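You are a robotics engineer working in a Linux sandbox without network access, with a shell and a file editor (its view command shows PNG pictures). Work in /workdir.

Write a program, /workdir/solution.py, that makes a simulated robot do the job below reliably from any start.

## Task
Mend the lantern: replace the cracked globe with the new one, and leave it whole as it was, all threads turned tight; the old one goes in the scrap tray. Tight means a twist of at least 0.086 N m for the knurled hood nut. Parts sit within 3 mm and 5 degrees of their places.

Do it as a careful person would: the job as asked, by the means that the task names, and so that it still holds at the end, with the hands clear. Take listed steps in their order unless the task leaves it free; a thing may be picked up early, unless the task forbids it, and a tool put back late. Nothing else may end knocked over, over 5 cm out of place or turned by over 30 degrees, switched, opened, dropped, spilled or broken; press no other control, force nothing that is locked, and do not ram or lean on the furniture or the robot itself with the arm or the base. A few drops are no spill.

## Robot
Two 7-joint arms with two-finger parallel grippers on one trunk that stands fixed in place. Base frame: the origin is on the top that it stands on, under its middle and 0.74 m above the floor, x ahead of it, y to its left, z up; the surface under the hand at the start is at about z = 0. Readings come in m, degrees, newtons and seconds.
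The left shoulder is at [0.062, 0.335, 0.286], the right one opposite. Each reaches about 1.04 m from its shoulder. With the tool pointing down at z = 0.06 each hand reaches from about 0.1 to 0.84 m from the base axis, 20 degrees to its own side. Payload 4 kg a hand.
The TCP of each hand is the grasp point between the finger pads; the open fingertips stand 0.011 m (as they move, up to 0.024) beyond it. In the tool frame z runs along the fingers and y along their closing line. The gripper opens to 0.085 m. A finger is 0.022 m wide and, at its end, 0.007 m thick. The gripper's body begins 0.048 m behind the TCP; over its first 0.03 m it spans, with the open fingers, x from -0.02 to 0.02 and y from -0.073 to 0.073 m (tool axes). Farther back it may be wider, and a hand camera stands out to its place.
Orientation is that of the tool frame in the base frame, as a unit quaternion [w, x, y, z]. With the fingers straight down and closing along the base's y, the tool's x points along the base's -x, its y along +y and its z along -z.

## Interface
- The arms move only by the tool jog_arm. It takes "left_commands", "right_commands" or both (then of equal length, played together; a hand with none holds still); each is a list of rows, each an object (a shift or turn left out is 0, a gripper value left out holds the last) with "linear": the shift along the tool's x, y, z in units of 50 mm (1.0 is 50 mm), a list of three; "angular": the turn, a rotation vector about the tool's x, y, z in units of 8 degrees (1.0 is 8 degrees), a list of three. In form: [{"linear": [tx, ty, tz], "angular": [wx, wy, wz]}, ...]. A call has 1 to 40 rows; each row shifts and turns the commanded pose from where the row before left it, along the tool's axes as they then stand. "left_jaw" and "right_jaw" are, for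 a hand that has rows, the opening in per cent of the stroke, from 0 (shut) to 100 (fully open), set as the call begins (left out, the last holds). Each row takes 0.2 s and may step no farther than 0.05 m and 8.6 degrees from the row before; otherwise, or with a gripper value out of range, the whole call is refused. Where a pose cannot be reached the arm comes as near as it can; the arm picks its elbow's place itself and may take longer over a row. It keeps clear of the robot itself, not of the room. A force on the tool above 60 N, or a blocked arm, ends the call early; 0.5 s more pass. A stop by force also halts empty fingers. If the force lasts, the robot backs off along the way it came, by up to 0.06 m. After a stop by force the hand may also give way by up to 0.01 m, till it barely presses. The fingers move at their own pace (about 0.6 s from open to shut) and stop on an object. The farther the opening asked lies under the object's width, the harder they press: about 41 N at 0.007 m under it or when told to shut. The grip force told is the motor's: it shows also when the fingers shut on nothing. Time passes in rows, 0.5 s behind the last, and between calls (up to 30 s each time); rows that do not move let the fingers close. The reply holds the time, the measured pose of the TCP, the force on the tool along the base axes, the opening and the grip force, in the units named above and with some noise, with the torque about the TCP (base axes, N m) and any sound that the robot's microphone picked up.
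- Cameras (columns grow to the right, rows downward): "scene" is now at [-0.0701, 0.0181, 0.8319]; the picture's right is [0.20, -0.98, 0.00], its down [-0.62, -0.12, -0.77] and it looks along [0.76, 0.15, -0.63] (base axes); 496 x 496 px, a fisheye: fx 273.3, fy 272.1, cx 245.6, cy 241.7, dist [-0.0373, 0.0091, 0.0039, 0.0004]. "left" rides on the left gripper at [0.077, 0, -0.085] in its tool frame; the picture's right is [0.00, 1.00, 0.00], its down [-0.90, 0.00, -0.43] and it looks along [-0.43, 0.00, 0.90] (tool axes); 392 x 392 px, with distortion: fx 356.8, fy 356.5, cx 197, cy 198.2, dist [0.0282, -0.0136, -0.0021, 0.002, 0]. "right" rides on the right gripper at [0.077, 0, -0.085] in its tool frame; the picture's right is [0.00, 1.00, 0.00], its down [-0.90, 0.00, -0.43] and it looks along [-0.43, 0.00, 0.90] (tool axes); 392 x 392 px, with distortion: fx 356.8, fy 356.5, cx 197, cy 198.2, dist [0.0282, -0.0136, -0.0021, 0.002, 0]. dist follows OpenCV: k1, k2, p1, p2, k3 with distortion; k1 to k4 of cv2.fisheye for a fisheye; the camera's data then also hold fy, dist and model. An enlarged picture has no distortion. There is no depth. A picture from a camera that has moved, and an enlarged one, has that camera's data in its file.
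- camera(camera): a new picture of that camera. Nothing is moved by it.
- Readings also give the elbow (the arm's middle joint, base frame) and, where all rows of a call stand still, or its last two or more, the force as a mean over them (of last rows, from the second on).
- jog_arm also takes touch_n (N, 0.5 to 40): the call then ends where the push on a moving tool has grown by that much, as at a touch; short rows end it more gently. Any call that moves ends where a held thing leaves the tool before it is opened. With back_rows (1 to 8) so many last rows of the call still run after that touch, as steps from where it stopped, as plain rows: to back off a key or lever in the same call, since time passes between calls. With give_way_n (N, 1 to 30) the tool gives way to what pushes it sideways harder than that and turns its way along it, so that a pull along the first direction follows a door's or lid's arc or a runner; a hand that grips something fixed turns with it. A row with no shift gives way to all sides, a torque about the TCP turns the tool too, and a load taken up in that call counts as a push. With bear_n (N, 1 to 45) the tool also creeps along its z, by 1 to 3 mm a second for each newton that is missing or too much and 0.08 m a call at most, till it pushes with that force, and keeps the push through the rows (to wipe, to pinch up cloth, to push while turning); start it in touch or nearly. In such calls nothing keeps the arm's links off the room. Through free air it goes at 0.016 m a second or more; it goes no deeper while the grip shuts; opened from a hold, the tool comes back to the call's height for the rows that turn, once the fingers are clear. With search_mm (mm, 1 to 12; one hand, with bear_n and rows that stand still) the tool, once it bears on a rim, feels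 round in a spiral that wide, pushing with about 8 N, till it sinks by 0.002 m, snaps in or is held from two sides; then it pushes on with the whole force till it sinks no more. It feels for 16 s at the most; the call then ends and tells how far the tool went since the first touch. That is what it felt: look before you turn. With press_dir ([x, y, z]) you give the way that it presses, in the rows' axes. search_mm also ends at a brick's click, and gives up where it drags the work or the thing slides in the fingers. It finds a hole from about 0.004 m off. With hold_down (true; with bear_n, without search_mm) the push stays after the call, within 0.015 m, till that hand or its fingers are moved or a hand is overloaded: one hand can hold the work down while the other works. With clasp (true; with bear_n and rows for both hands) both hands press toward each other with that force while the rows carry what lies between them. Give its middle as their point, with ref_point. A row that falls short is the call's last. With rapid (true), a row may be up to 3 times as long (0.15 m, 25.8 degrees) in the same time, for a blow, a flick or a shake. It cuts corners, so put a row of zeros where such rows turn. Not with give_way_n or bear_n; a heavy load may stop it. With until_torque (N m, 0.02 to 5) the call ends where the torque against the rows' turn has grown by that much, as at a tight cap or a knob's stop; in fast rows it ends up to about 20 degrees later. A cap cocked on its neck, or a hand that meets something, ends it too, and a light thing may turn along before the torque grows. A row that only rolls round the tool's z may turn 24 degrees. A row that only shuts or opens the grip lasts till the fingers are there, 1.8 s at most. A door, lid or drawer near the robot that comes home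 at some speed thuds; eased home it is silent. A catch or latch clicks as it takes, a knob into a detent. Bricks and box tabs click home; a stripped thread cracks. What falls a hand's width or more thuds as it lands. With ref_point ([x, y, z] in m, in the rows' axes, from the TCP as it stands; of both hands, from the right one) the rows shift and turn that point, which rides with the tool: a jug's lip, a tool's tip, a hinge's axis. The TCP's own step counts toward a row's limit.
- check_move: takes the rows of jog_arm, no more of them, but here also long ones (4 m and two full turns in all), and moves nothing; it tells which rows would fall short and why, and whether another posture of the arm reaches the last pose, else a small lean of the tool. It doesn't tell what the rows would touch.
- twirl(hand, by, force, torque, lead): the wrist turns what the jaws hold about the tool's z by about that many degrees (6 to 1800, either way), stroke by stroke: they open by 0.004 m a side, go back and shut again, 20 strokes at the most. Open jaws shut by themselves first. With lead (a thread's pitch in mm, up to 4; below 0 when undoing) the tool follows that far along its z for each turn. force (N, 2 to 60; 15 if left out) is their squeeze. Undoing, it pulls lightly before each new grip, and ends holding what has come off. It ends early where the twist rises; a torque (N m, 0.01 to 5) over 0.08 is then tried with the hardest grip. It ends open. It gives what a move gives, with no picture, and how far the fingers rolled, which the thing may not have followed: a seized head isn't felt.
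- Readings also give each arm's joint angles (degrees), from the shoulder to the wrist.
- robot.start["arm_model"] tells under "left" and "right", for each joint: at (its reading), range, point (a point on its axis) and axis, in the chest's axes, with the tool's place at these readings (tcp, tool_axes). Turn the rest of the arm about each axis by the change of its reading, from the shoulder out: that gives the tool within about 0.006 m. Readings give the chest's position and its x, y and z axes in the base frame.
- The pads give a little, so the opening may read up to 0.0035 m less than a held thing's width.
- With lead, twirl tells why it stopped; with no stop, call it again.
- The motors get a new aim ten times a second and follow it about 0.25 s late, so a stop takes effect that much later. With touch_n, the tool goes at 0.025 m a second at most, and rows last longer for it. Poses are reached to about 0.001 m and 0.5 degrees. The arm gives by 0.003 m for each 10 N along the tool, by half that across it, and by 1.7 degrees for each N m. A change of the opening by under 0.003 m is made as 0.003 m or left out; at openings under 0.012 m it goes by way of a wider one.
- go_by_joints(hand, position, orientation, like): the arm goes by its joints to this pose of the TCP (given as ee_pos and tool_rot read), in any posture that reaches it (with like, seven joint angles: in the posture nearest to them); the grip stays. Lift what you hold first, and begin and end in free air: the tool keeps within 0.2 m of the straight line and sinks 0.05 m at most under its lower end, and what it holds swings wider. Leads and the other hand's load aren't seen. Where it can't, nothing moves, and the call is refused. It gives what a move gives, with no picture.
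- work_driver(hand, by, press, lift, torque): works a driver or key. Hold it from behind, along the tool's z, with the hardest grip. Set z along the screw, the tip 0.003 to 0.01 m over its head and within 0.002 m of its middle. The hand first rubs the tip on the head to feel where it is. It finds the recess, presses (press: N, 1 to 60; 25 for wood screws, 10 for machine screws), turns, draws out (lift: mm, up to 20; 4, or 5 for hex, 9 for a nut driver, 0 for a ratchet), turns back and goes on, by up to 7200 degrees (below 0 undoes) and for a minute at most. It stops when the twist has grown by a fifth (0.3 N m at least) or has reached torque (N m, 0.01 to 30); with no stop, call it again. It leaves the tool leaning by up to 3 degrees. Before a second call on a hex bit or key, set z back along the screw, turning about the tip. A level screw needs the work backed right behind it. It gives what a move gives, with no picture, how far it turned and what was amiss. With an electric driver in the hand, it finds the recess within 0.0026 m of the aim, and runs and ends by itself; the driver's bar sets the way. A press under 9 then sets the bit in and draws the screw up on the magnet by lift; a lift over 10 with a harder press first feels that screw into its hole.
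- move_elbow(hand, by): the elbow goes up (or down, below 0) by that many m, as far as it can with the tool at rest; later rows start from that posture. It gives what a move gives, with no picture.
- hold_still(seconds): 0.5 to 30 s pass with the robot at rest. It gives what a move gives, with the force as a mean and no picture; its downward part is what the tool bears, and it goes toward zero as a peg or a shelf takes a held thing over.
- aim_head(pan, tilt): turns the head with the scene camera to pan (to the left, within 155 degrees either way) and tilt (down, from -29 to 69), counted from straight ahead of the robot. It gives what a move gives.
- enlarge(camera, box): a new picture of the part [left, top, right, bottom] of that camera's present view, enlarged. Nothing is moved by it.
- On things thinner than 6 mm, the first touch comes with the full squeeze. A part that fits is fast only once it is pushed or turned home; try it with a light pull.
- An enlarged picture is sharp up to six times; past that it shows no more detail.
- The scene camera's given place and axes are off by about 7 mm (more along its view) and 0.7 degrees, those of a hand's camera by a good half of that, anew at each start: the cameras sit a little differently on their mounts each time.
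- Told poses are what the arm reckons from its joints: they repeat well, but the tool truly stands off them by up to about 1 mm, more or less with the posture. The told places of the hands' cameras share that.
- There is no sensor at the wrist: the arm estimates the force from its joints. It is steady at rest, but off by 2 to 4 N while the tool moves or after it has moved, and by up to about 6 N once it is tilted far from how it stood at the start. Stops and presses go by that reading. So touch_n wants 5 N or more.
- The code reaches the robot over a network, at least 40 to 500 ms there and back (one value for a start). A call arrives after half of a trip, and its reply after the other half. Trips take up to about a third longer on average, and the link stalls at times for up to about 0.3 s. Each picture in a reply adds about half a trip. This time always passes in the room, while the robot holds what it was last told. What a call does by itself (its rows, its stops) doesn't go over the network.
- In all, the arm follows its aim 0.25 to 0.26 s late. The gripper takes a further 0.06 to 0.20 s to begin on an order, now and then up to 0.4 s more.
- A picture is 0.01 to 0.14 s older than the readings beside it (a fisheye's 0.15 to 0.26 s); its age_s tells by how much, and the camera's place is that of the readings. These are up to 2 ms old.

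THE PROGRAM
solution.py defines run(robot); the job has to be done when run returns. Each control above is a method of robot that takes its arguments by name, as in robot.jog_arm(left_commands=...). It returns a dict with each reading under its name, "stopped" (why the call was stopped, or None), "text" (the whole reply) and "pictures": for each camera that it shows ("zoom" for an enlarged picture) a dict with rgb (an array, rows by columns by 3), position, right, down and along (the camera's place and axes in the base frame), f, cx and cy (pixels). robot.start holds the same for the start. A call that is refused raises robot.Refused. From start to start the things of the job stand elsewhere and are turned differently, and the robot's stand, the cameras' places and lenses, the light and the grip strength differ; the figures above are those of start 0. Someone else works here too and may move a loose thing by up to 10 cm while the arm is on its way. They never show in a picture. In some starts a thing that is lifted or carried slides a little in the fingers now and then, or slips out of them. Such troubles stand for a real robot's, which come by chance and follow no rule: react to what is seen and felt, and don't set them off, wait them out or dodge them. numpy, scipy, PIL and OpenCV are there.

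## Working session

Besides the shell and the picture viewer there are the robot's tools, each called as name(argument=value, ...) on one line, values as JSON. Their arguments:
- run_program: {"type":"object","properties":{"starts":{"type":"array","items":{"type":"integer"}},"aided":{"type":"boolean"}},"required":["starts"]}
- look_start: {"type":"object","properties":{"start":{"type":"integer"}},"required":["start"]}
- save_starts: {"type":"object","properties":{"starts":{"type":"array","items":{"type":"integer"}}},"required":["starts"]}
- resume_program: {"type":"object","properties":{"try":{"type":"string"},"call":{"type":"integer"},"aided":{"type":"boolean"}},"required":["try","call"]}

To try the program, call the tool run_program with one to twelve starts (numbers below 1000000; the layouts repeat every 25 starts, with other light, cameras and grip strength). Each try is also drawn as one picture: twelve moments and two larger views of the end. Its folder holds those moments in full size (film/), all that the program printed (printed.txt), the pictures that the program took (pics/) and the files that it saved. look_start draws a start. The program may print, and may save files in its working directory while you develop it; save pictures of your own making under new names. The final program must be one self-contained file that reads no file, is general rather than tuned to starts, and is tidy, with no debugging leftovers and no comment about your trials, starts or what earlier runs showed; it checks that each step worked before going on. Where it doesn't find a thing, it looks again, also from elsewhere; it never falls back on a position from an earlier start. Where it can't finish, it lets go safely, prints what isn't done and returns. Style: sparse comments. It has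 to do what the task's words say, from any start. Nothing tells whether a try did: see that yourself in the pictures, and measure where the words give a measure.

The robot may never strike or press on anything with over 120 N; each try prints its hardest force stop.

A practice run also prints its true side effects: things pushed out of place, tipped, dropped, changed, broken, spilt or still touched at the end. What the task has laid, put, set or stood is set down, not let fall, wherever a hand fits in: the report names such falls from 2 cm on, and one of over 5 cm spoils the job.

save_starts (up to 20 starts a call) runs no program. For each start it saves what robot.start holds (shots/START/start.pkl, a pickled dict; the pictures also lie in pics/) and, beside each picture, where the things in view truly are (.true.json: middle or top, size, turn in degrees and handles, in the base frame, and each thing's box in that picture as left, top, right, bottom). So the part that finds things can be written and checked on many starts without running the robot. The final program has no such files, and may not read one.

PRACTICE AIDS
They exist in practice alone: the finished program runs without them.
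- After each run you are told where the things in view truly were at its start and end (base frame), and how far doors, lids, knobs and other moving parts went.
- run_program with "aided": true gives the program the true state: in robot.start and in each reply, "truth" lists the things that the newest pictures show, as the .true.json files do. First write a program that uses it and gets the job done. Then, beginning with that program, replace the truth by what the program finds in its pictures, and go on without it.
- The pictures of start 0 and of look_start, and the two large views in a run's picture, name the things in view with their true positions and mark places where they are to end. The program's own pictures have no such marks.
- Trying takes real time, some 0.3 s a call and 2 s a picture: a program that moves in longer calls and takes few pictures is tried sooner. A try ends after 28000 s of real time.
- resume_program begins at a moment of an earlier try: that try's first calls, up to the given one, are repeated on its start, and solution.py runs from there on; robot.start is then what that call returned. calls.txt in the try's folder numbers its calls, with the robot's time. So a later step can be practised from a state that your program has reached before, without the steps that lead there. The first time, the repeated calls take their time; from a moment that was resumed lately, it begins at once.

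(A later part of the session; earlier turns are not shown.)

View /tmp/scenes0.png

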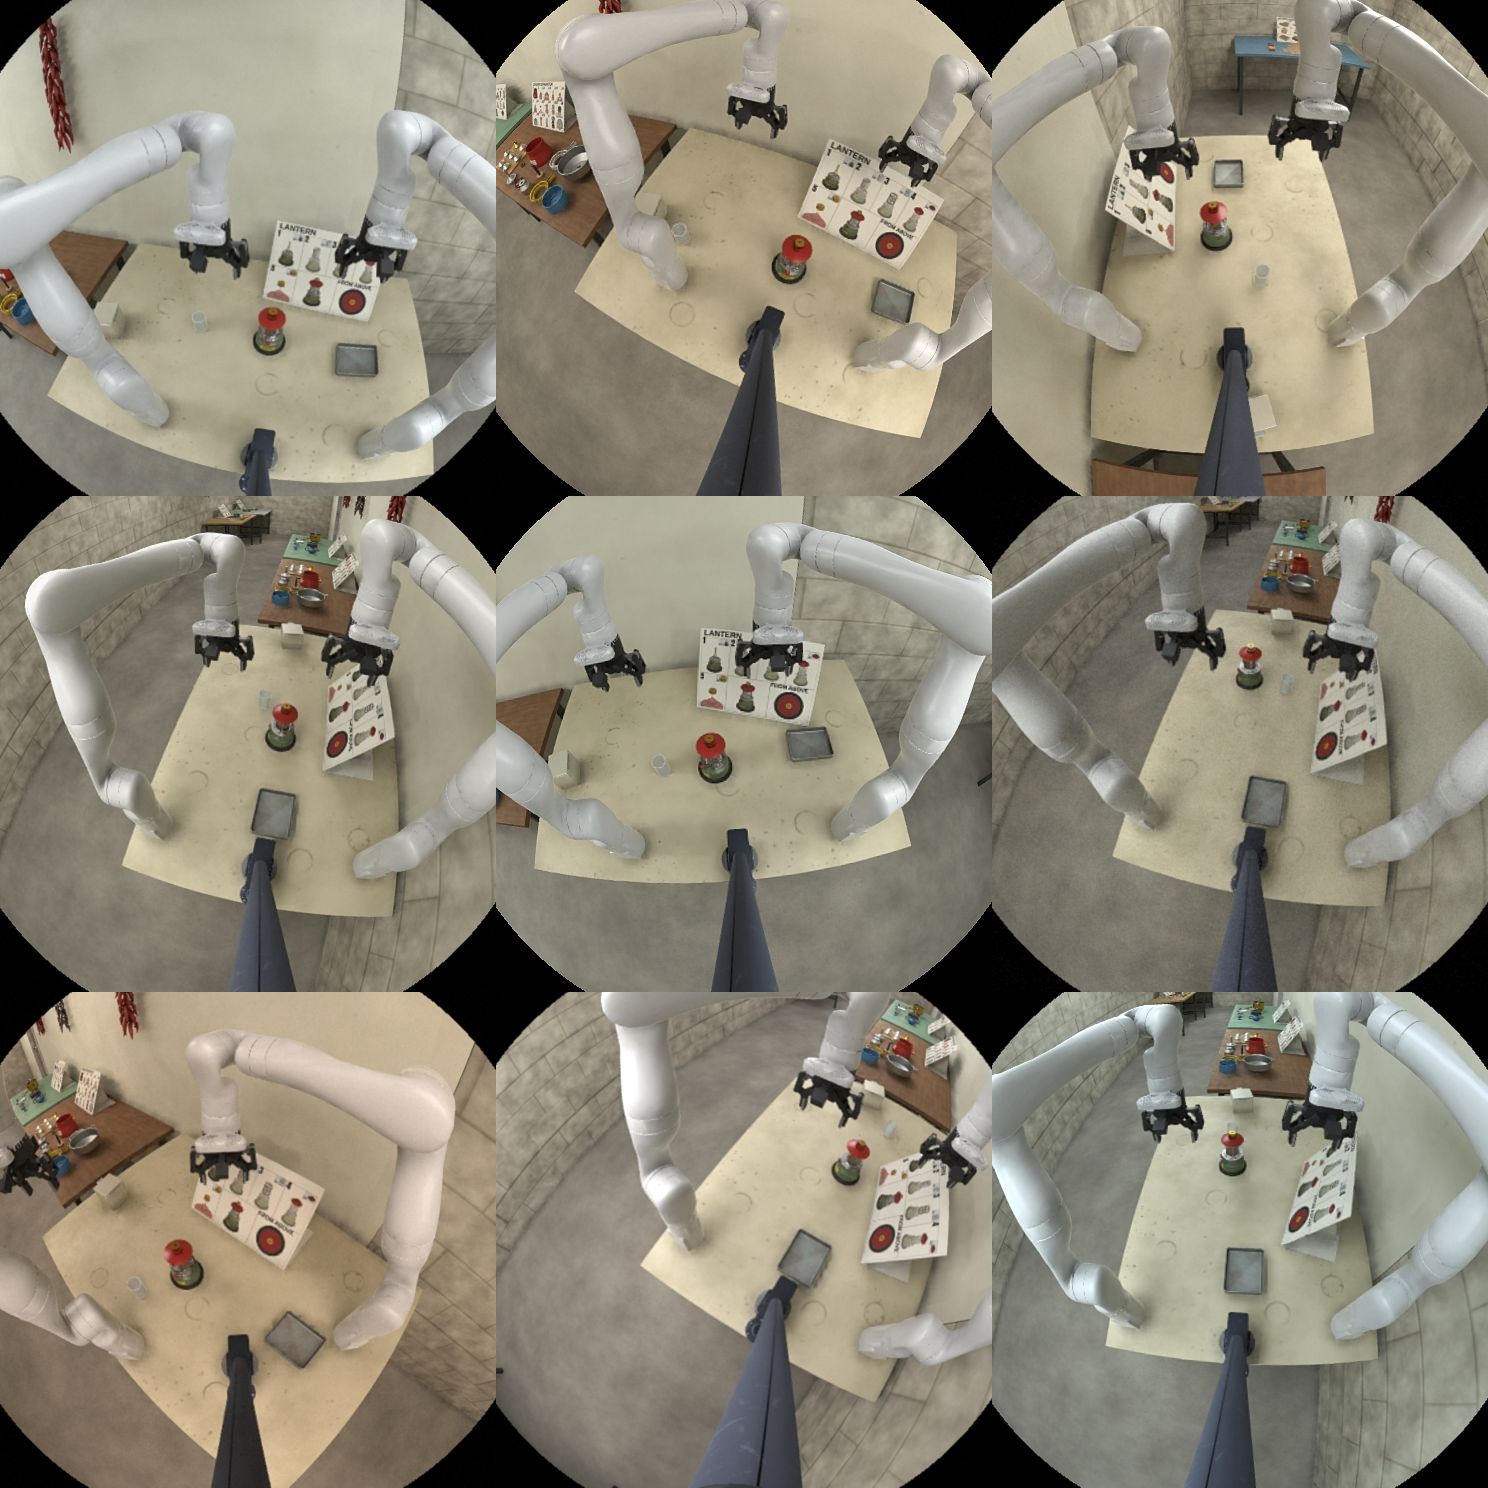

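View /tmp/scenes1.png

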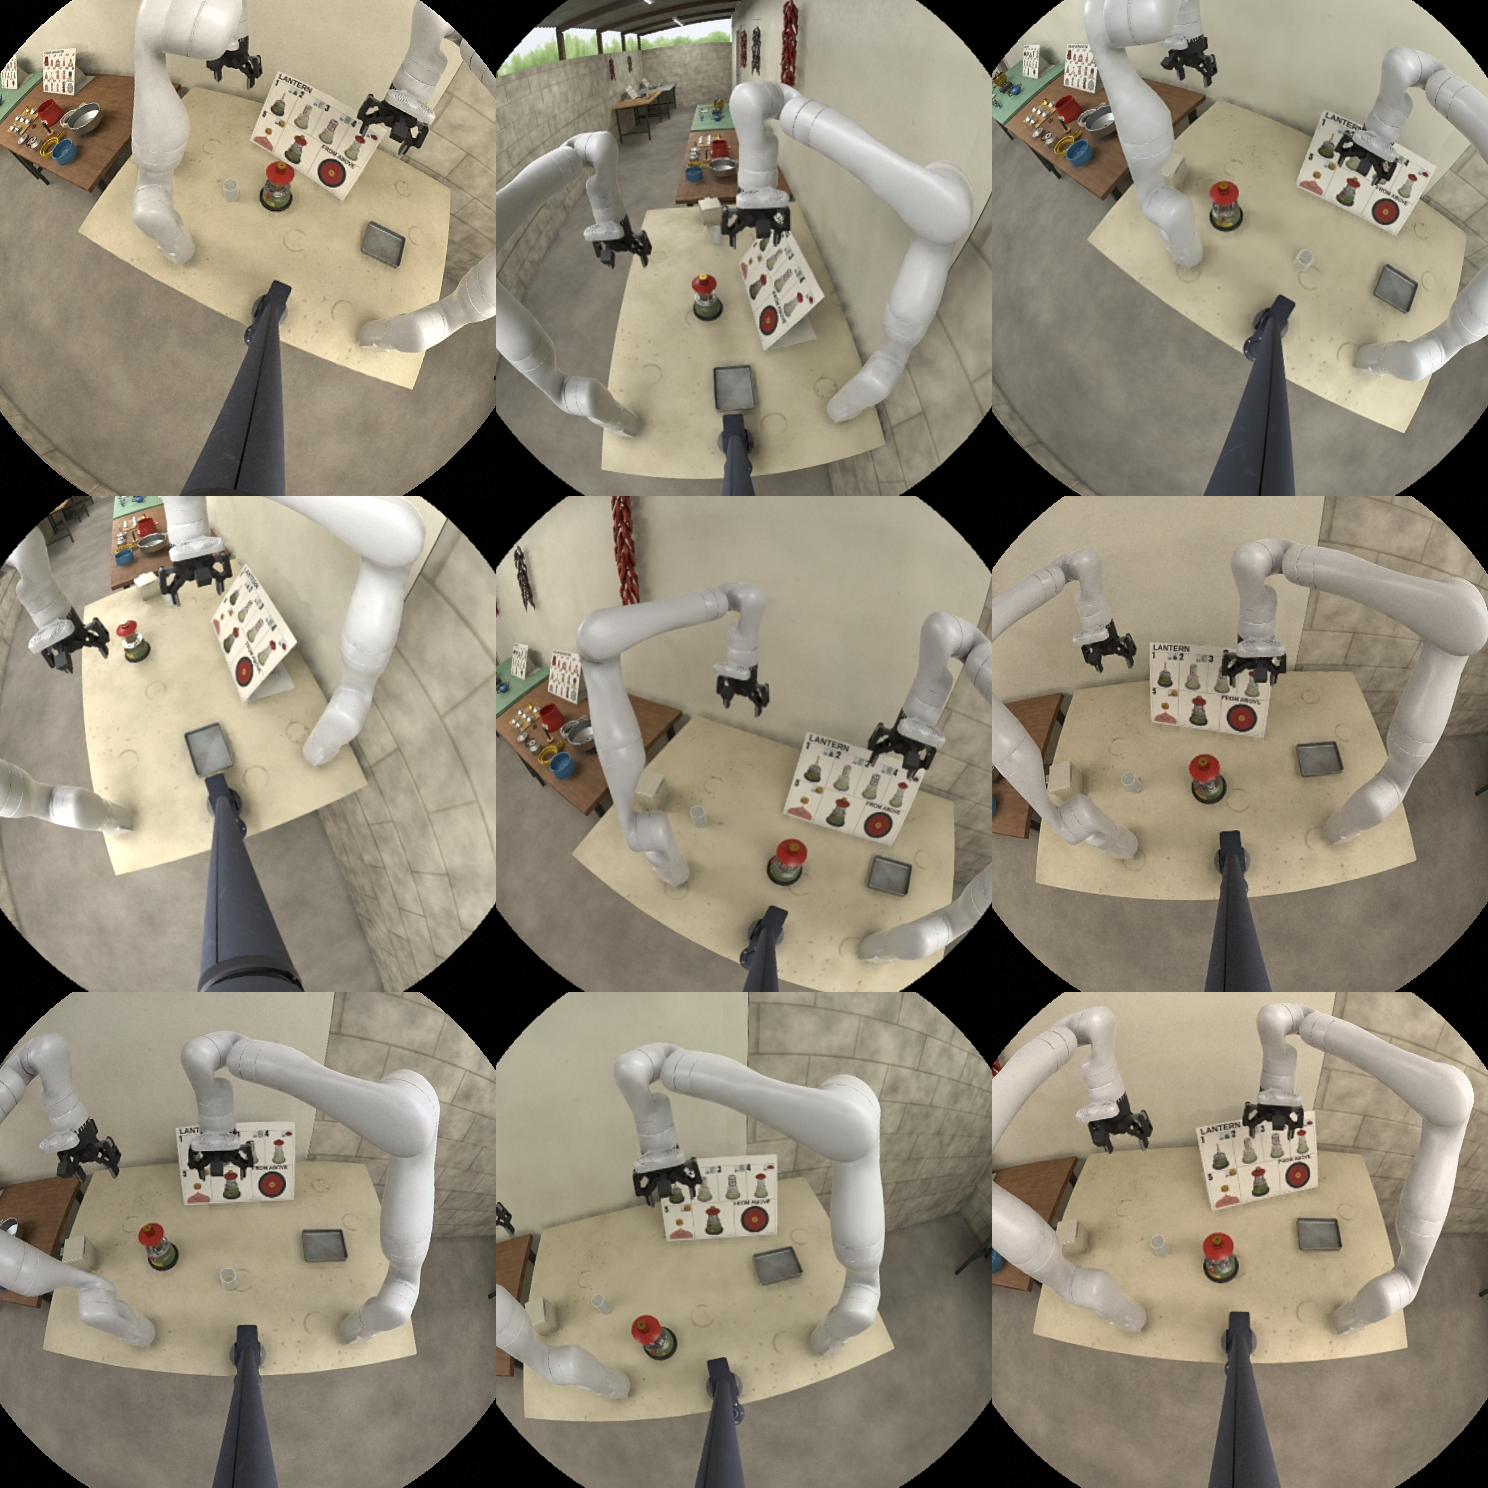

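View /tmp/scenes2.png

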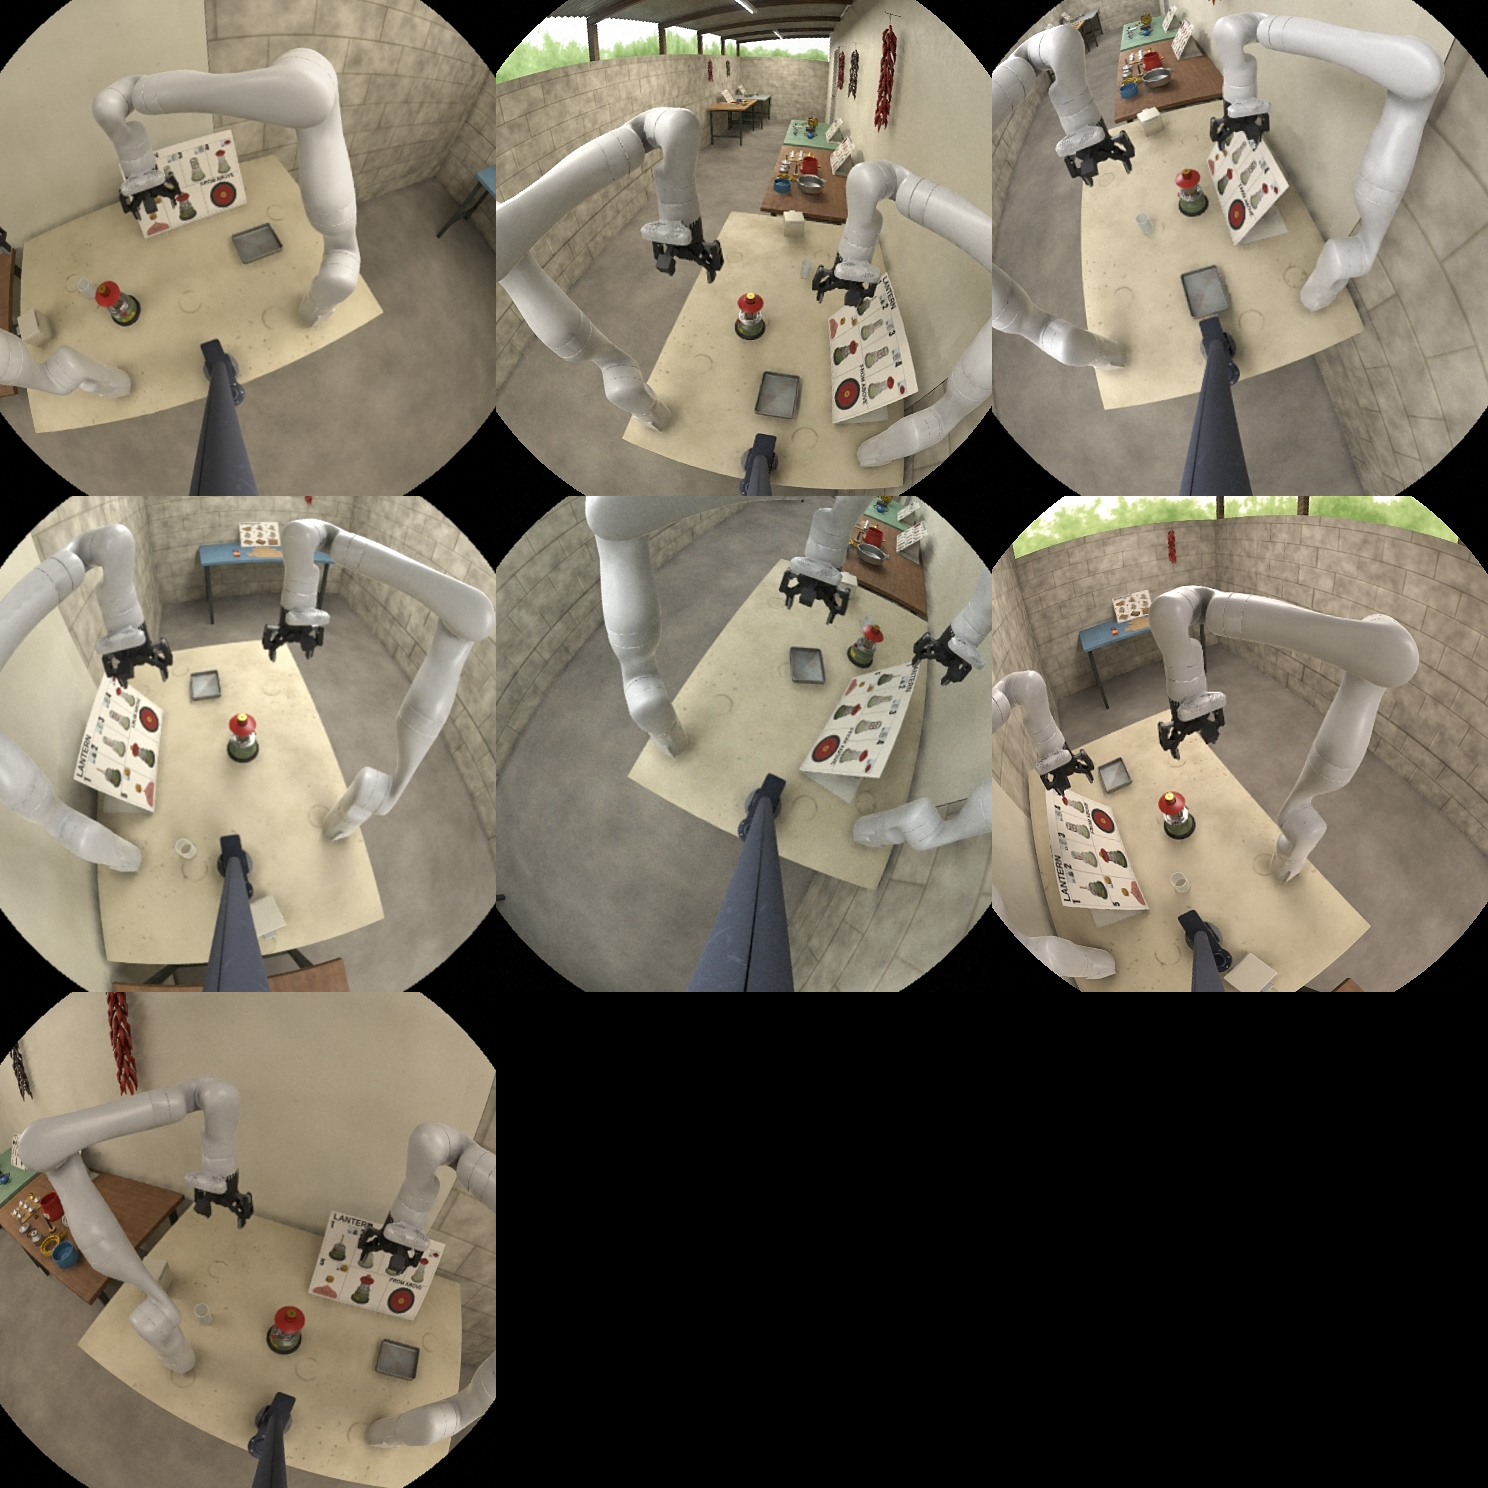

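```bash
mkdir -p /workdir/dev; cd /workdir; cat > dev/base.py <<'EOF'
import numpy as np, cv2, pickle
from scipy.spatial.transform import Rotation as Rot

def quat_R(q):
    return Rot.from_quat([q[1], q[2], q[3], q[0]]).as_matrix()
def R_quat(R):
    x, y, z, w = Rot.from_matrix(R).as_quat()
    return [w, x, y, z]
DOWN = np.array([[-1., 0, 0], [0, 1, 0], [0, 0, -1]])
def Rz(d): return Rot.from_euler('z', d, degrees=True).as_matrix()
def Ry(d): return Rot.from_euler('y', d, degrees=True).as_matrix()

class Bot:
    def __init__(s, robot):
        s.r = robot; s.last = robot.start
    def call(s, name, **k):
        out = getattr(s.r, name)(**k)
        if 'left_ee_pos' in out: s.last = out
        return out
    def pose(s, h):
        return np.array(s.last[h + '_ee_pos']), quat_R(s.last[h + '_tool_rot'])
    def rows(s, p0, R0, p1, R1, step=0.04, ang=7.5):
        rv = Rot.from_matrix(R0.T @ R1).as_rotvec()
        n = int(max(1, np.ceil(np.linalg.norm(p1 - p0) / step), np.ceil(np.degrees(np.linalg.norm(rv)) / ang)))
        out = []
        for i in range(n):
            R = R0 @ Rot.from_rotvec(rv * i / n).as_matrix()
            out.append({'linear': list(R.T @ (p1 - p0) / n / 0.05), 'angular': list(np.degrees(rv) / n / 8)})
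        return out
    def move(s, h, p, R=None, step=0.04, jaw=None, **k):
        p0, R0 = s.pose(h)
        rows = s.rows(p0, R0, np.array(p, float), R0 if R is None else R, step)
        if jaw is not None: k[h + '_jaw'] = jaw
        for i in range(0, len(rows), 40):
            out = s.call('jog_arm', **{h + '_commands': rows[i:i + 40]}, **k)
        print(h, 'move', np.round(p, 4), '->', out[h + '_ee_pos'], out['stopped'], out[h + '_ft_force'], out[h+'_finger_gap'])
        return out
EOF
cat dev/base.py > solution.py; cat >> solution.py <<'EOF'

def run(robot):
    b = Bot(robot)
    o = b.move('right', [0.25, -0.35, 0.4], DOWN)
    print(o['text']); print(o.keys(), o['pictures'].keys())
    o = b.call('aim_head', pan=-10, tilt=45)
    print(o['text'], o['pictures'].keys())
    o = b.call('enlarge', camera='scene', box=[170,170,310,310])
    print(o['text'], {k:v for k,v in o['pictures']['zoom'].items() if k!='rgb'}, o['pictures']['zoom']['rgb'].shape)
    # leaflet with the right hand camera
    b.move('right', [0.36, -0.12, 0.30], Ry(-30) @ DOWN)
    for box in ([0,0,196,196],[196,0,392,196],[0,196,196,392],[196,196,392,392]):
        b.call('enlarge', camera='right', box=box)
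    b.move('right', [0.25, -0.35, 0.4], DOWN)
    b.move('left', [0.404, 0.038, 0.30], DOWN)
    b.call('enlarge', camera='left', box=[130,130,262,262])
    b.move('left', [0.404, 0.038, 0.22], DOWN)
    b.call('enlarge', camera='left', box=[100,100,292,292])
    b.move('left', [0.30, 0.15, 0.30], Rz(-45)@DOWN)
    o=b.move('left', [0.32, 0.12, 0.15], Rz(-45)@Ry(-55) @ DOWN)
    b.call('enlarge', camera='left', box=[100,100,292,292])
    print(o['text'])
EOF
```

```text
(no output)
```

run_program(starts=[0], aided=true)

```text
start 0: the program ran to its end; ended at 20 s after 16 calls; force stops 0; side effects: none; picture: runs/003_start0/film.png
truly, at the start (base frame, m): lantern burner middle [0.404, 0.038, 0.089], turned -91.0 degrees; new globe middle [0.413, 0.283, 0.033], turned 56.0 degrees; globe guard middle [0.404, 0.038, 0.11], turned -91.0 degrees; lantern hood middle [0.404, 0.038, 0.155], turned -91.0 degrees; knurled hood nut middle [0.404, 0.038, 0.175], turned -91.0 degrees; cracked globe middle [0.404, 0.038, 0.109], turned -91.0 degrees; scrap tray top [0.36, -0.27, 0.004], turned -90.0 degrees; scrap tray middle [0.36, -0.27, 0.013], turned -90.0 degrees
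truly, at the end (base frame, m): lantern burner middle [0.404, 0.038, 0.089], turned -91.0 degrees; new globe middle [0.413, 0.283, 0.033], turned 56.0 degrees; globe guard middle [0.404, 0.038, 0.11], turned -91.0 degrees; lantern hood middle [0.404, 0.038, 0.155], turned -91.0 degrees; knurled hood nut middle [0.404, 0.038, 0.175], turned -91.0 degrees; cracked globe middle [0.404, 0.038, 0.109], turned -91.0 degrees; scrap tray top [0.36, -0.27, 0.004], turned -90.0 degrees; scrap tray middle [0.36, -0.27, 0.013], turned -90.0 degrees; lantern leaflet middle [0.657, -0.129, 0.133], turned -98.0 degrees
s: [0.3343, 0.1711, 0.3941]
left_tool_rot: [-0.001, 0.002, 1.0, 0.0]
left_ft_force: [0.1, 0.0, 0.2]
left_ft_torque: [-0.02, 0.02, 0.01]
left_finger_gap: 0.0852
left_grip_force: 0.1
left_joint angles: [27.0, 0.5, -2.8, 90.0, 0.0, 89.6, 150.3]
left_elbow: [0.0652, 0.3331, 0.707]
right_ee_pos: [0.2504, -0.3502, 0.401]
right_tool_rot: [0.0, 0.0, 1.0, 0.0]
right_ft_force: [0.0, 1.0, 0.1]
right_ft_torque: [-0.17, -0.25, -0.18]
right_finger_gap: 0.0852
right_grip_force: 0.0
right_joint angles: [25.5, -19.1, 19.2, 103.4, 6.2, 94.7, 173.3]
right_elbow: [-0.06, -0.393, 0.6839]
chest position: [0.0001, -0.0001, 0.2858]
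chest axes: [[1.0, 0.0, 0.0], [0.0, 1.0, 0.0], [0.0, 0.0, 1.0]]
head pan, tilt: [-9.9, 45.0] dict_keys([])
3.34 times; it has an f, cx and cy of its own {'position': array([-0.0742, -0.0151,  0.8231]), 'right': array([-0.1728, -0.9849,  0.    ]), 'down': array([-0.6966,  0.1222, -0.707 ]), 'along': array([ 0.6963, -0.1222, -0.7073]), 'f': 912.7, 'cx': 268.5, 'cy': 254.2, 'age_s': 0.209} (496, 496, 3)
right move [ 0.36 -0.12  0.3 ] -> [0.3597, -0.1193, 0.2995] None [1.2, 0.3, -0.6] 0.0852
right move [ 0.25 -0.35  0.4 ] -> [0.2494, -0.3504, 0.399] None [-0.1, 0.3, -1.3] 0.0852
left move [0.404 0.038 0.3  ] -> [0.4043, 0.039, 0.3006] None [0.1, 0.0, -1.7] 0.0852
left move [0.404 0.038 0.22 ] -> [0.404, 0.0375, 0.2202] None [0.5, -0.3, -0.4] 0.0852
left move [0.3  0.15 0.3 ] -> [0.2997, 0.1496, 0.299] None [-0.3, 0.2, -1.1] 0.0852
left move [0.32 0.12 0.15] -> [0.3118, 0.132, 0.2077] None [0.9, 1.0, -0.5] 0.0852
time: 19.2
left_ee_pos: [0.3118, 0.132, 0.2077]
left_tool_rot: [0.266, 0.367, 0.885, -0.111]
left_ft_force: [0.9, 1.0, -0.5]
left_ft_torque: [-0.09, 0.2, -0.19]
left_finger_gap: 0.0852
left_grip_force: 0.1
left_joint angles: [-74.6, 15.4, -114.2, 145.0, 50.0, 11.8, 142.3]
left_elbow: [0.0739, 0.4361, 0.693]
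left hand out of reach, approached as far as the arm can: row 6 (row 6: joint 4 at its end (1 is at the shoulder); short by 0.019 m and 7.0 degrees)
right_ee_pos: [0.2496, -0.3502, 0.399]
right_tool_rot: [0.002, -0.001, 1.0, 0.001]
right_ft_force: [-0.2, 0.3, -1.1]
right_ft_torque: [0.15, -0.14, -0.17]
right_finger_gap: 0.0852
right_grip_force: 0.1
right_joint angles: [42.2, -22.3, 27.7, 104.2, 10.1, 95.3, 164.8]
right_elbow: [-0.052, -0.44, 0.6759]
left joints allow a turn about the tool's z of: [70.0, -360.0]
chest position: [0.0001, -0.0001, 0.2858]
chest axes: [[1.0, 0.0, 0.0], [0.0, 1.0, 0.0], [0.0, 0.0, 1.0]]
head pan, tilt: [-10.0, 45.0]
```

```bash
cd /workdir; ls -R runs/003_start0 | head -80; cat runs/003_start0/calls.txt | cut -c1-200; head -c 2500 runs/003_start0/printed.txt
```

```text
runs/003_start0:
calls.txt
film
film.png
pics
printed.txt
solution.py

runs/003_start0/film:
00_0s.png
01_0s.png
02_6s.png
03_6s.png
04_6s.png
05_11s.png
06_11s.png
07_17s.png
08_17s.png
09_17s.png
10_20s.png
11_20s.png

runs/003_start0/pics:
000_left.json
000_left.png
000_right.json
000_right.png
000_scene.json
000_scene.png
003_zoom.json
003_zoom.png
006_zoom.json
006_zoom.png
007_zoom.json
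007_zoom.png
008_zoom.json
008_zoom.png
009_zoom.json
009_zoom.png
013_zoom.json
013_zoom.png
015_zoom.json
015_zoom.png
019_zoom.json
019_zoom.png
1 2.0 s jog_arm
2 3.4 s aim_head
3 3.5 s enlarge
4 5.9 s jog_arm
5 6.0 s enlarge
6 6.3 s enlarge
7 6.5 s enlarge
8 6.7 s enlarge
9 8.9 s jog_arm
10 11.3 s jog_arm
11 11.4 s enlarge
12 12.8 s jog_arm
13 12.9 s enlarge
14 17.2 s jog_arm
15 19.2 s jog_arm
16 19.4 s enlarge
right move [ 0.25 -0.35  0.4 ] -> [0.2501, -0.3506, 0.4009] None [0.0, 1.0, 0.0] 0.0852
time: 2.0
left_ee_pos: [0.3343, 0.1711, 0.3942]
left_tool_rot: [-0.001, 0.002, 1.0, 0.0]
left_ft_force: [0.1, 0.0, 0.2]
left_ft_torque: [-0.02, 0.02, 0.01]
left_finger_gap: 0.0852
left_grip_force: 0.0
left_joint angles: [27.0, 0.5, -2.8, 90.0, 0.0, 89.5, 150.3]
left_elbow: [0.0652, 0.3331, 0.707]
right_ee_pos: [0.2501, -0.3506, 0.4009]
right_tool_rot: [0.0, 0.0, 1.0, 0.001]
right_ft_force: [0.0, 1.0, 0.0]
right_ft_torque: [-0.18, -0.25, -0.17]
right_finger_gap: 0.0852
right_grip_force: 0.0
right_joint angles: [25.5, -19.2, 19.3, 103.5, 6.2, 94.6, 173.4]
right_elbow: [-0.0613, -0.3938, 0.6841]
right joints allow a turn about the tool's z of: [360.0, -70.0]
chest position: [0.0001, -0.0001, 0.2858]
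chest axes: [[1.0, -0.0001, 0.0], [0.0001, 1.0, 0.0], [0.0, 0.0, 1.0]]
head pan, tilt: [11.4, 39.4]
dict_keys(['stopped', 'text', 'time', 'left_ee_pos', 'left_tool_rot', 'left_ft_force', 'left_ft_torque', 'left_finger_gap', 'left_grip_force', 'left_joint angles', 'left_elbow', 'right_ee_pos', 'right_tool_rot', 'right_ft_force', 'right_ft_torque', 'right_finger_gap', 'right_grip_force', 'right_joint angles', 'right_elbow', "right joints allow a turn about the tool's z of", 'chest position', 'chest axes', 'head pan, tilt', 'truth', 'pictures']) dict_keys([])
time: 3.4
left_ee_pos: [0.3343, 0.1711, 0.3941]
left_tool_rot: [-0.001, 0.002, 1.0, 0.0]
left_ft_force: [0.1, 0.0, 0.2]
left_ft_torque: [-0.02, 0.02, 0.01]
left_finger_gap: 0.0852
left_grip_force: 0.1
left_joint angles: [27.0, 0.5, -2.8, 90.0, 0.0, 89.6, 150.3]
left_elbow: [0.0652, 0.3331, 0.707]
right_ee_pos: [0.2504, -0.3502, 0.401]
right_tool_rot: [0.0, 0.0, 1.0, 0.0]
right_ft_force: [0.0, 1.0, 0.1]
right_ft_torque: [-0.17, -0.25, -0.18]
right_finger_gap: 0.0852
right_grip_force: 0.0
right_joint angles: [25.5, -19.1, 19.2, 103.4, 6.2, 94.7, 173.3]
right_elbow: [-0.06, -0.393, 0.6839]
chest position: [0.0001, -0.0001, 0.2858]
chest axes: [[1.0, 0.0, 0.0], [0.0, 1.0, 0.0], [0.0, 0.0, 1.0]]
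head pan, tilt: [-9.9, 45.0] dict_keys([])
3.34 times; it has an f, cx and cy of its own {'position': array([-0.0742, -0.0151,  0.8231]), 'right': array([-0.1728, -0.9849,  0.    ]), 'down': array([-0.6966,  0.1222, -0.707 ]), 'along': array([ 0.6963, -0.1222, -0.7073]), 'f': 912.7, 'cx': 268.5, 'cy': 254.2, 'age_s': 0.209} (496, 496, 3)
right move [ 0.36 -0.12  0.3 ] -> [0.3597, -0.1193, 0.2995] None [1.2, 0.3, -0.6] 0.0852
right move [ 0
```

```bash
cd /workdir; cat > dev/mont.py <<'EOF'
import sys
from PIL import Image, ImageDraw
def mont(files, out, cols=3, size=None):
    ims=[Image.open(f).convert('RGB') for f in files]
    if size: ims=[im.resize((size,int(size*im.height/im.width)),Image.LANCZOS) for im in ims]
    w=max(i.width for i in ims); h=max(i.height for i in ims)
    rows=(len(ims)+cols-1)//cols
    W=Image.new('RGB',(w*cols,h*rows))
    for j,im in enumerate(ims):
        ImageDraw.Draw(im).text((3,3),files[j].split('/')[-1],fill=(255,0,255))
        W.paste(im,((j%cols)*w,(j//cols)*h))
    W.save(out)
if __name__=='__main__':
    mont(sys.argv[4:],sys.argv[1],int(sys.argv[2]),int(sys.argv[3]) or None)
EOF
python3 dev/mont.py /tmp/m.png 4 0 runs/003_start0/pics/0{03,06,07,08,09,13,15,19}_zoom.png
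```

```text
(no output)
```

View /tmp/m.png

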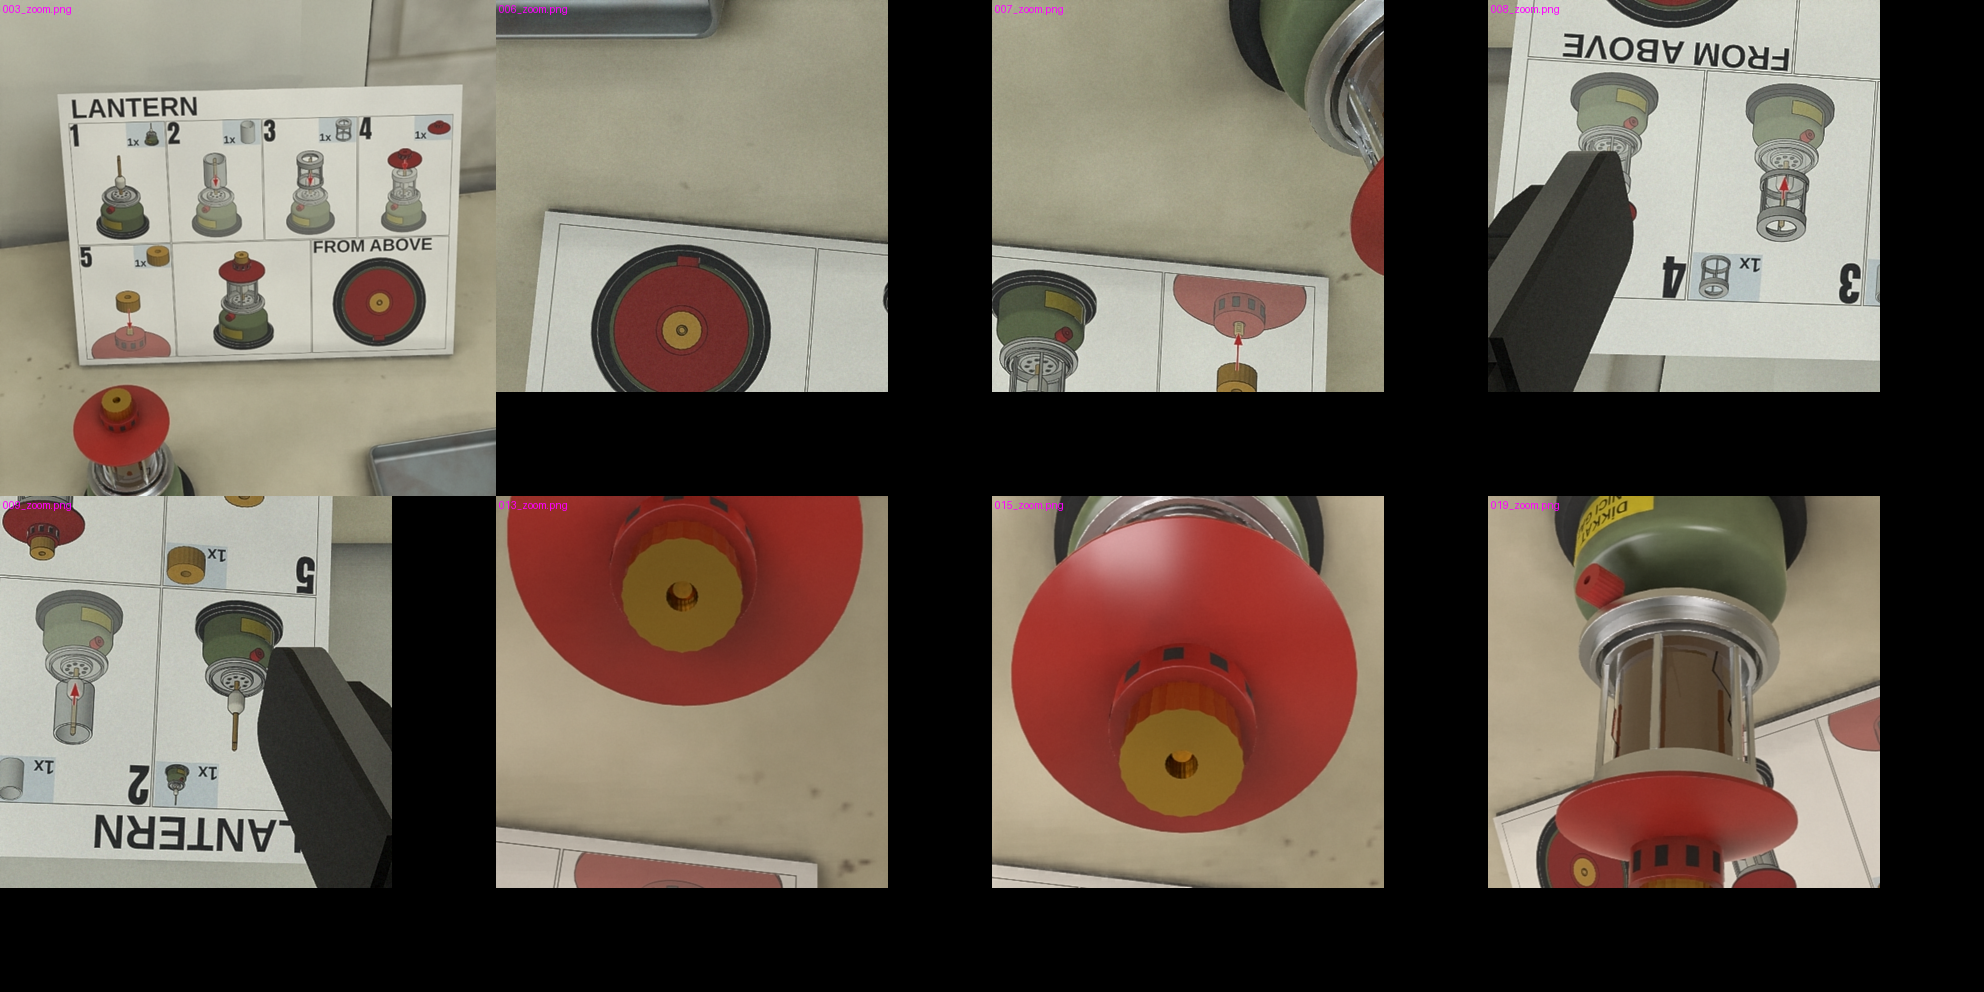

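```bash
cd /workdir; python3 dev/mont.py /tmp/m.png 2 784 runs/003_start0/pics/0{03,08,15,19}_zoom.png
```

```text
(no output)
```

View /tmp/m.png

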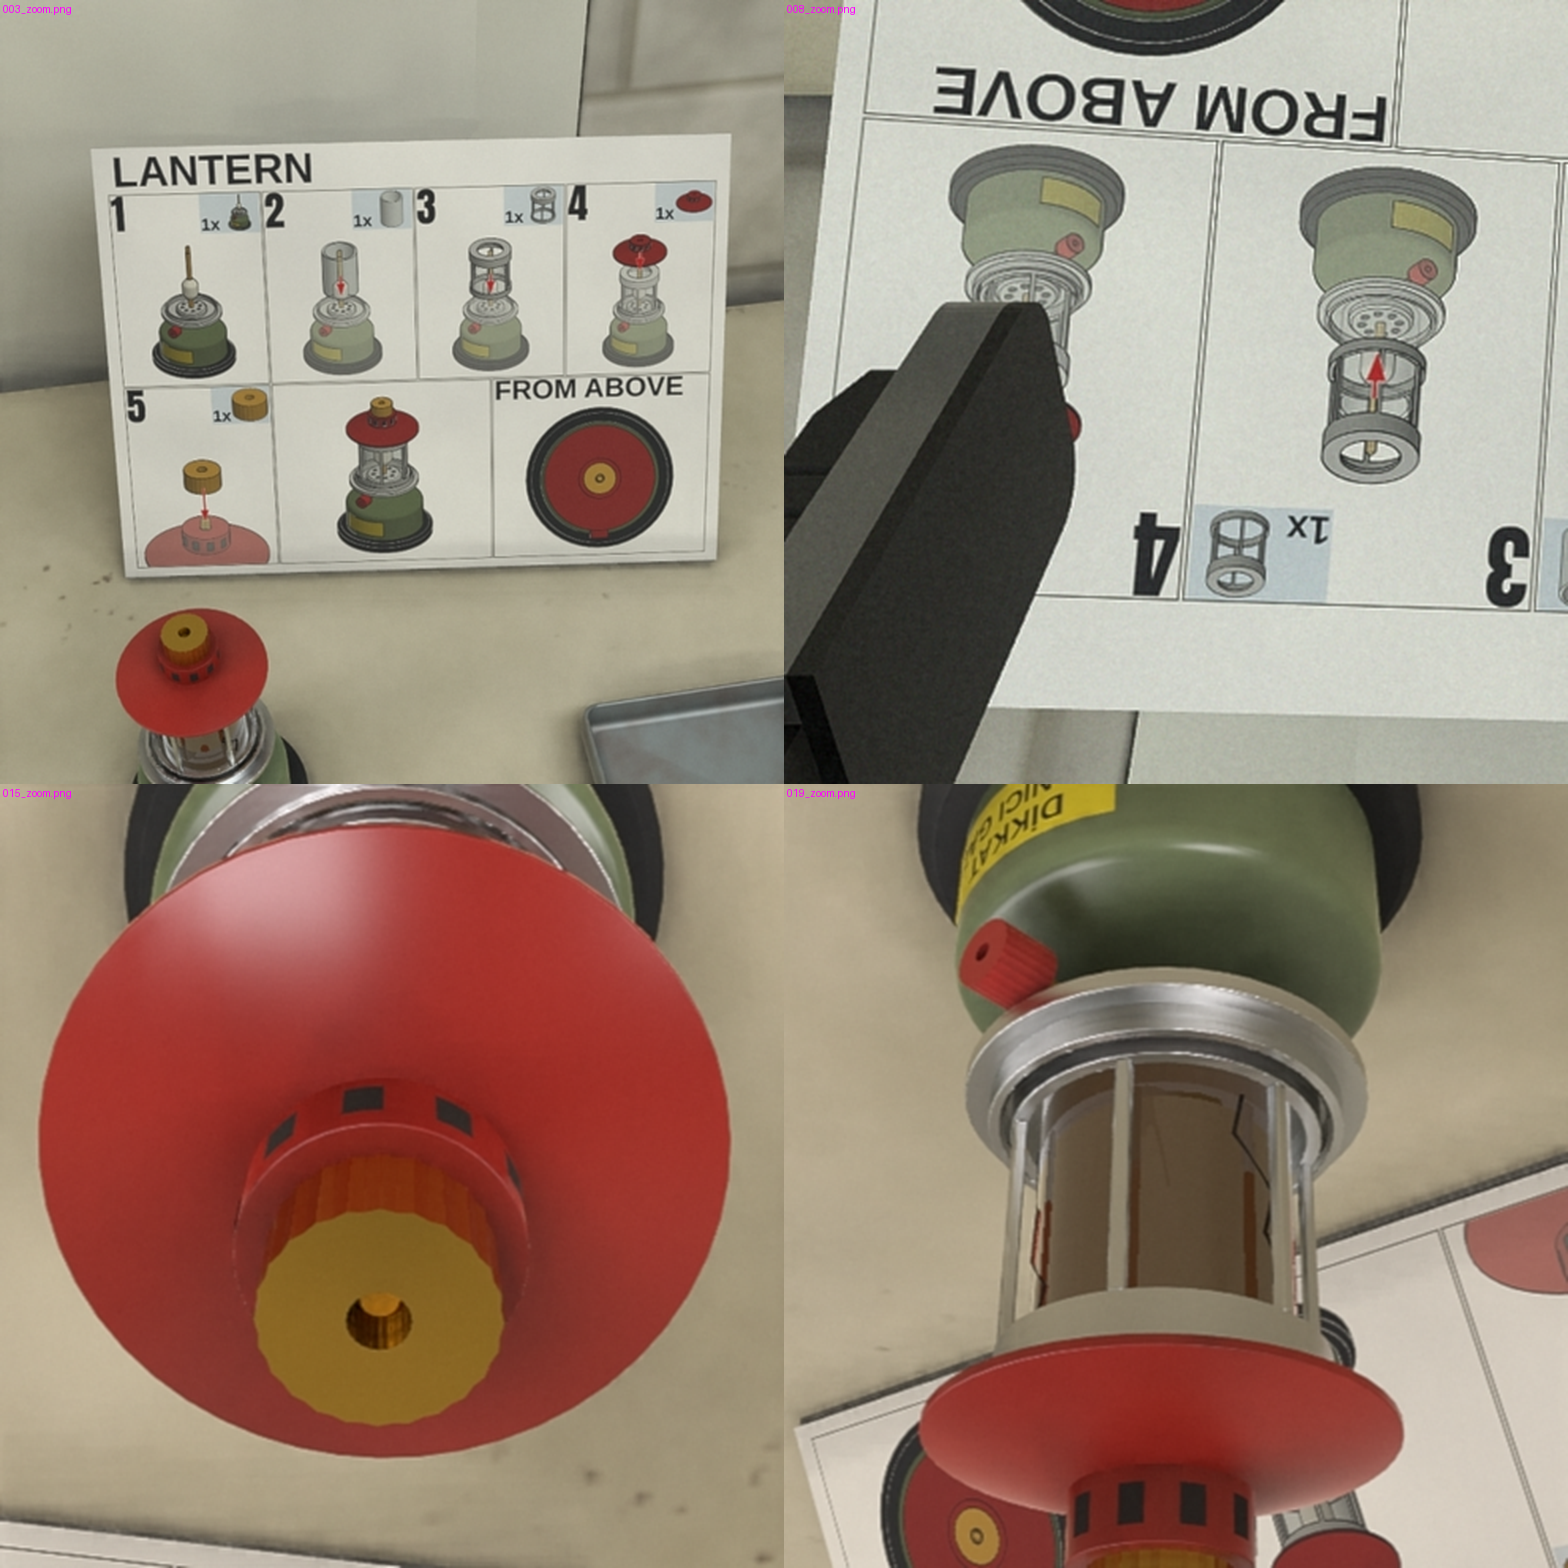

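```bash
cd /workdir; cat >> dev/base.py <<'EOF'
    def truth(s, cam='left', names=None):
        o = s.call('camera', camera=cam)
        for t in o.get('truth', []):
            if 'centre' in t and (names is None or any(n in t['name'] for n in names)):
                print('   T', t['name'], t['centre'], t.get('yaw'), t.get('tilt'), t.get('foot_top_z'))
        return o
    def jaw(s, h, gap, n=4):
        o = s.call('jog_arm', **{h + '_commands': [{}] * n, h + '_jaw': float(np.clip(gap / 0.085 * 100, 0, 100))})
        print(h, 'jaw', gap, o[h + '_finger_gap'], o[h + '_grip_force'], o[h + '_ft_force'], o[h + '_ft_torque'], o['stopped'])
        return o
    def brief(s, o, h):
        skip = ('chest', 'head', 'left' if h == 'right' else 'right')
        print('\n'.join('     ' + l for l in o['text'].split('\n') if not l.startswith(skip)))
EOF
cat dev/base.py > solution.py; cat >> solution.py <<'EOF'

def run(robot):
    b = Bot(robot); h='left'
    L = np.array([0.404, 0.038, 0])
    Z = np.array([0,0,1.])
    R = Rz(-90) @ DOWN
    b.move('right', [0.25, -0.35, 0.4], DOWN)
    b.move(h, L + 0.30*Z, R, jaw=0)
    b.move(h, L + 0.215*Z, R)
    o = b.move(h, L + 0.195*Z, R, step=0.001, touch_n=5); b.brief(o,h)
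    b.move(h, L + 0.22*Z, R, jaw=50)
    b.move(h, L + 0.194*Z, R)
    b.truth(h)
    b.jaw(h, 0.02)
    b.truth(h)
    for i in range(8):
        o = b.call('twirl', hand=h, by=-180, force=20, lead=-1.0); b.brief(o,h)
        b.truth(h, ['nut','burner','hood'])
        if o['stopped']: break
EOF
```

```text
(no output)
```

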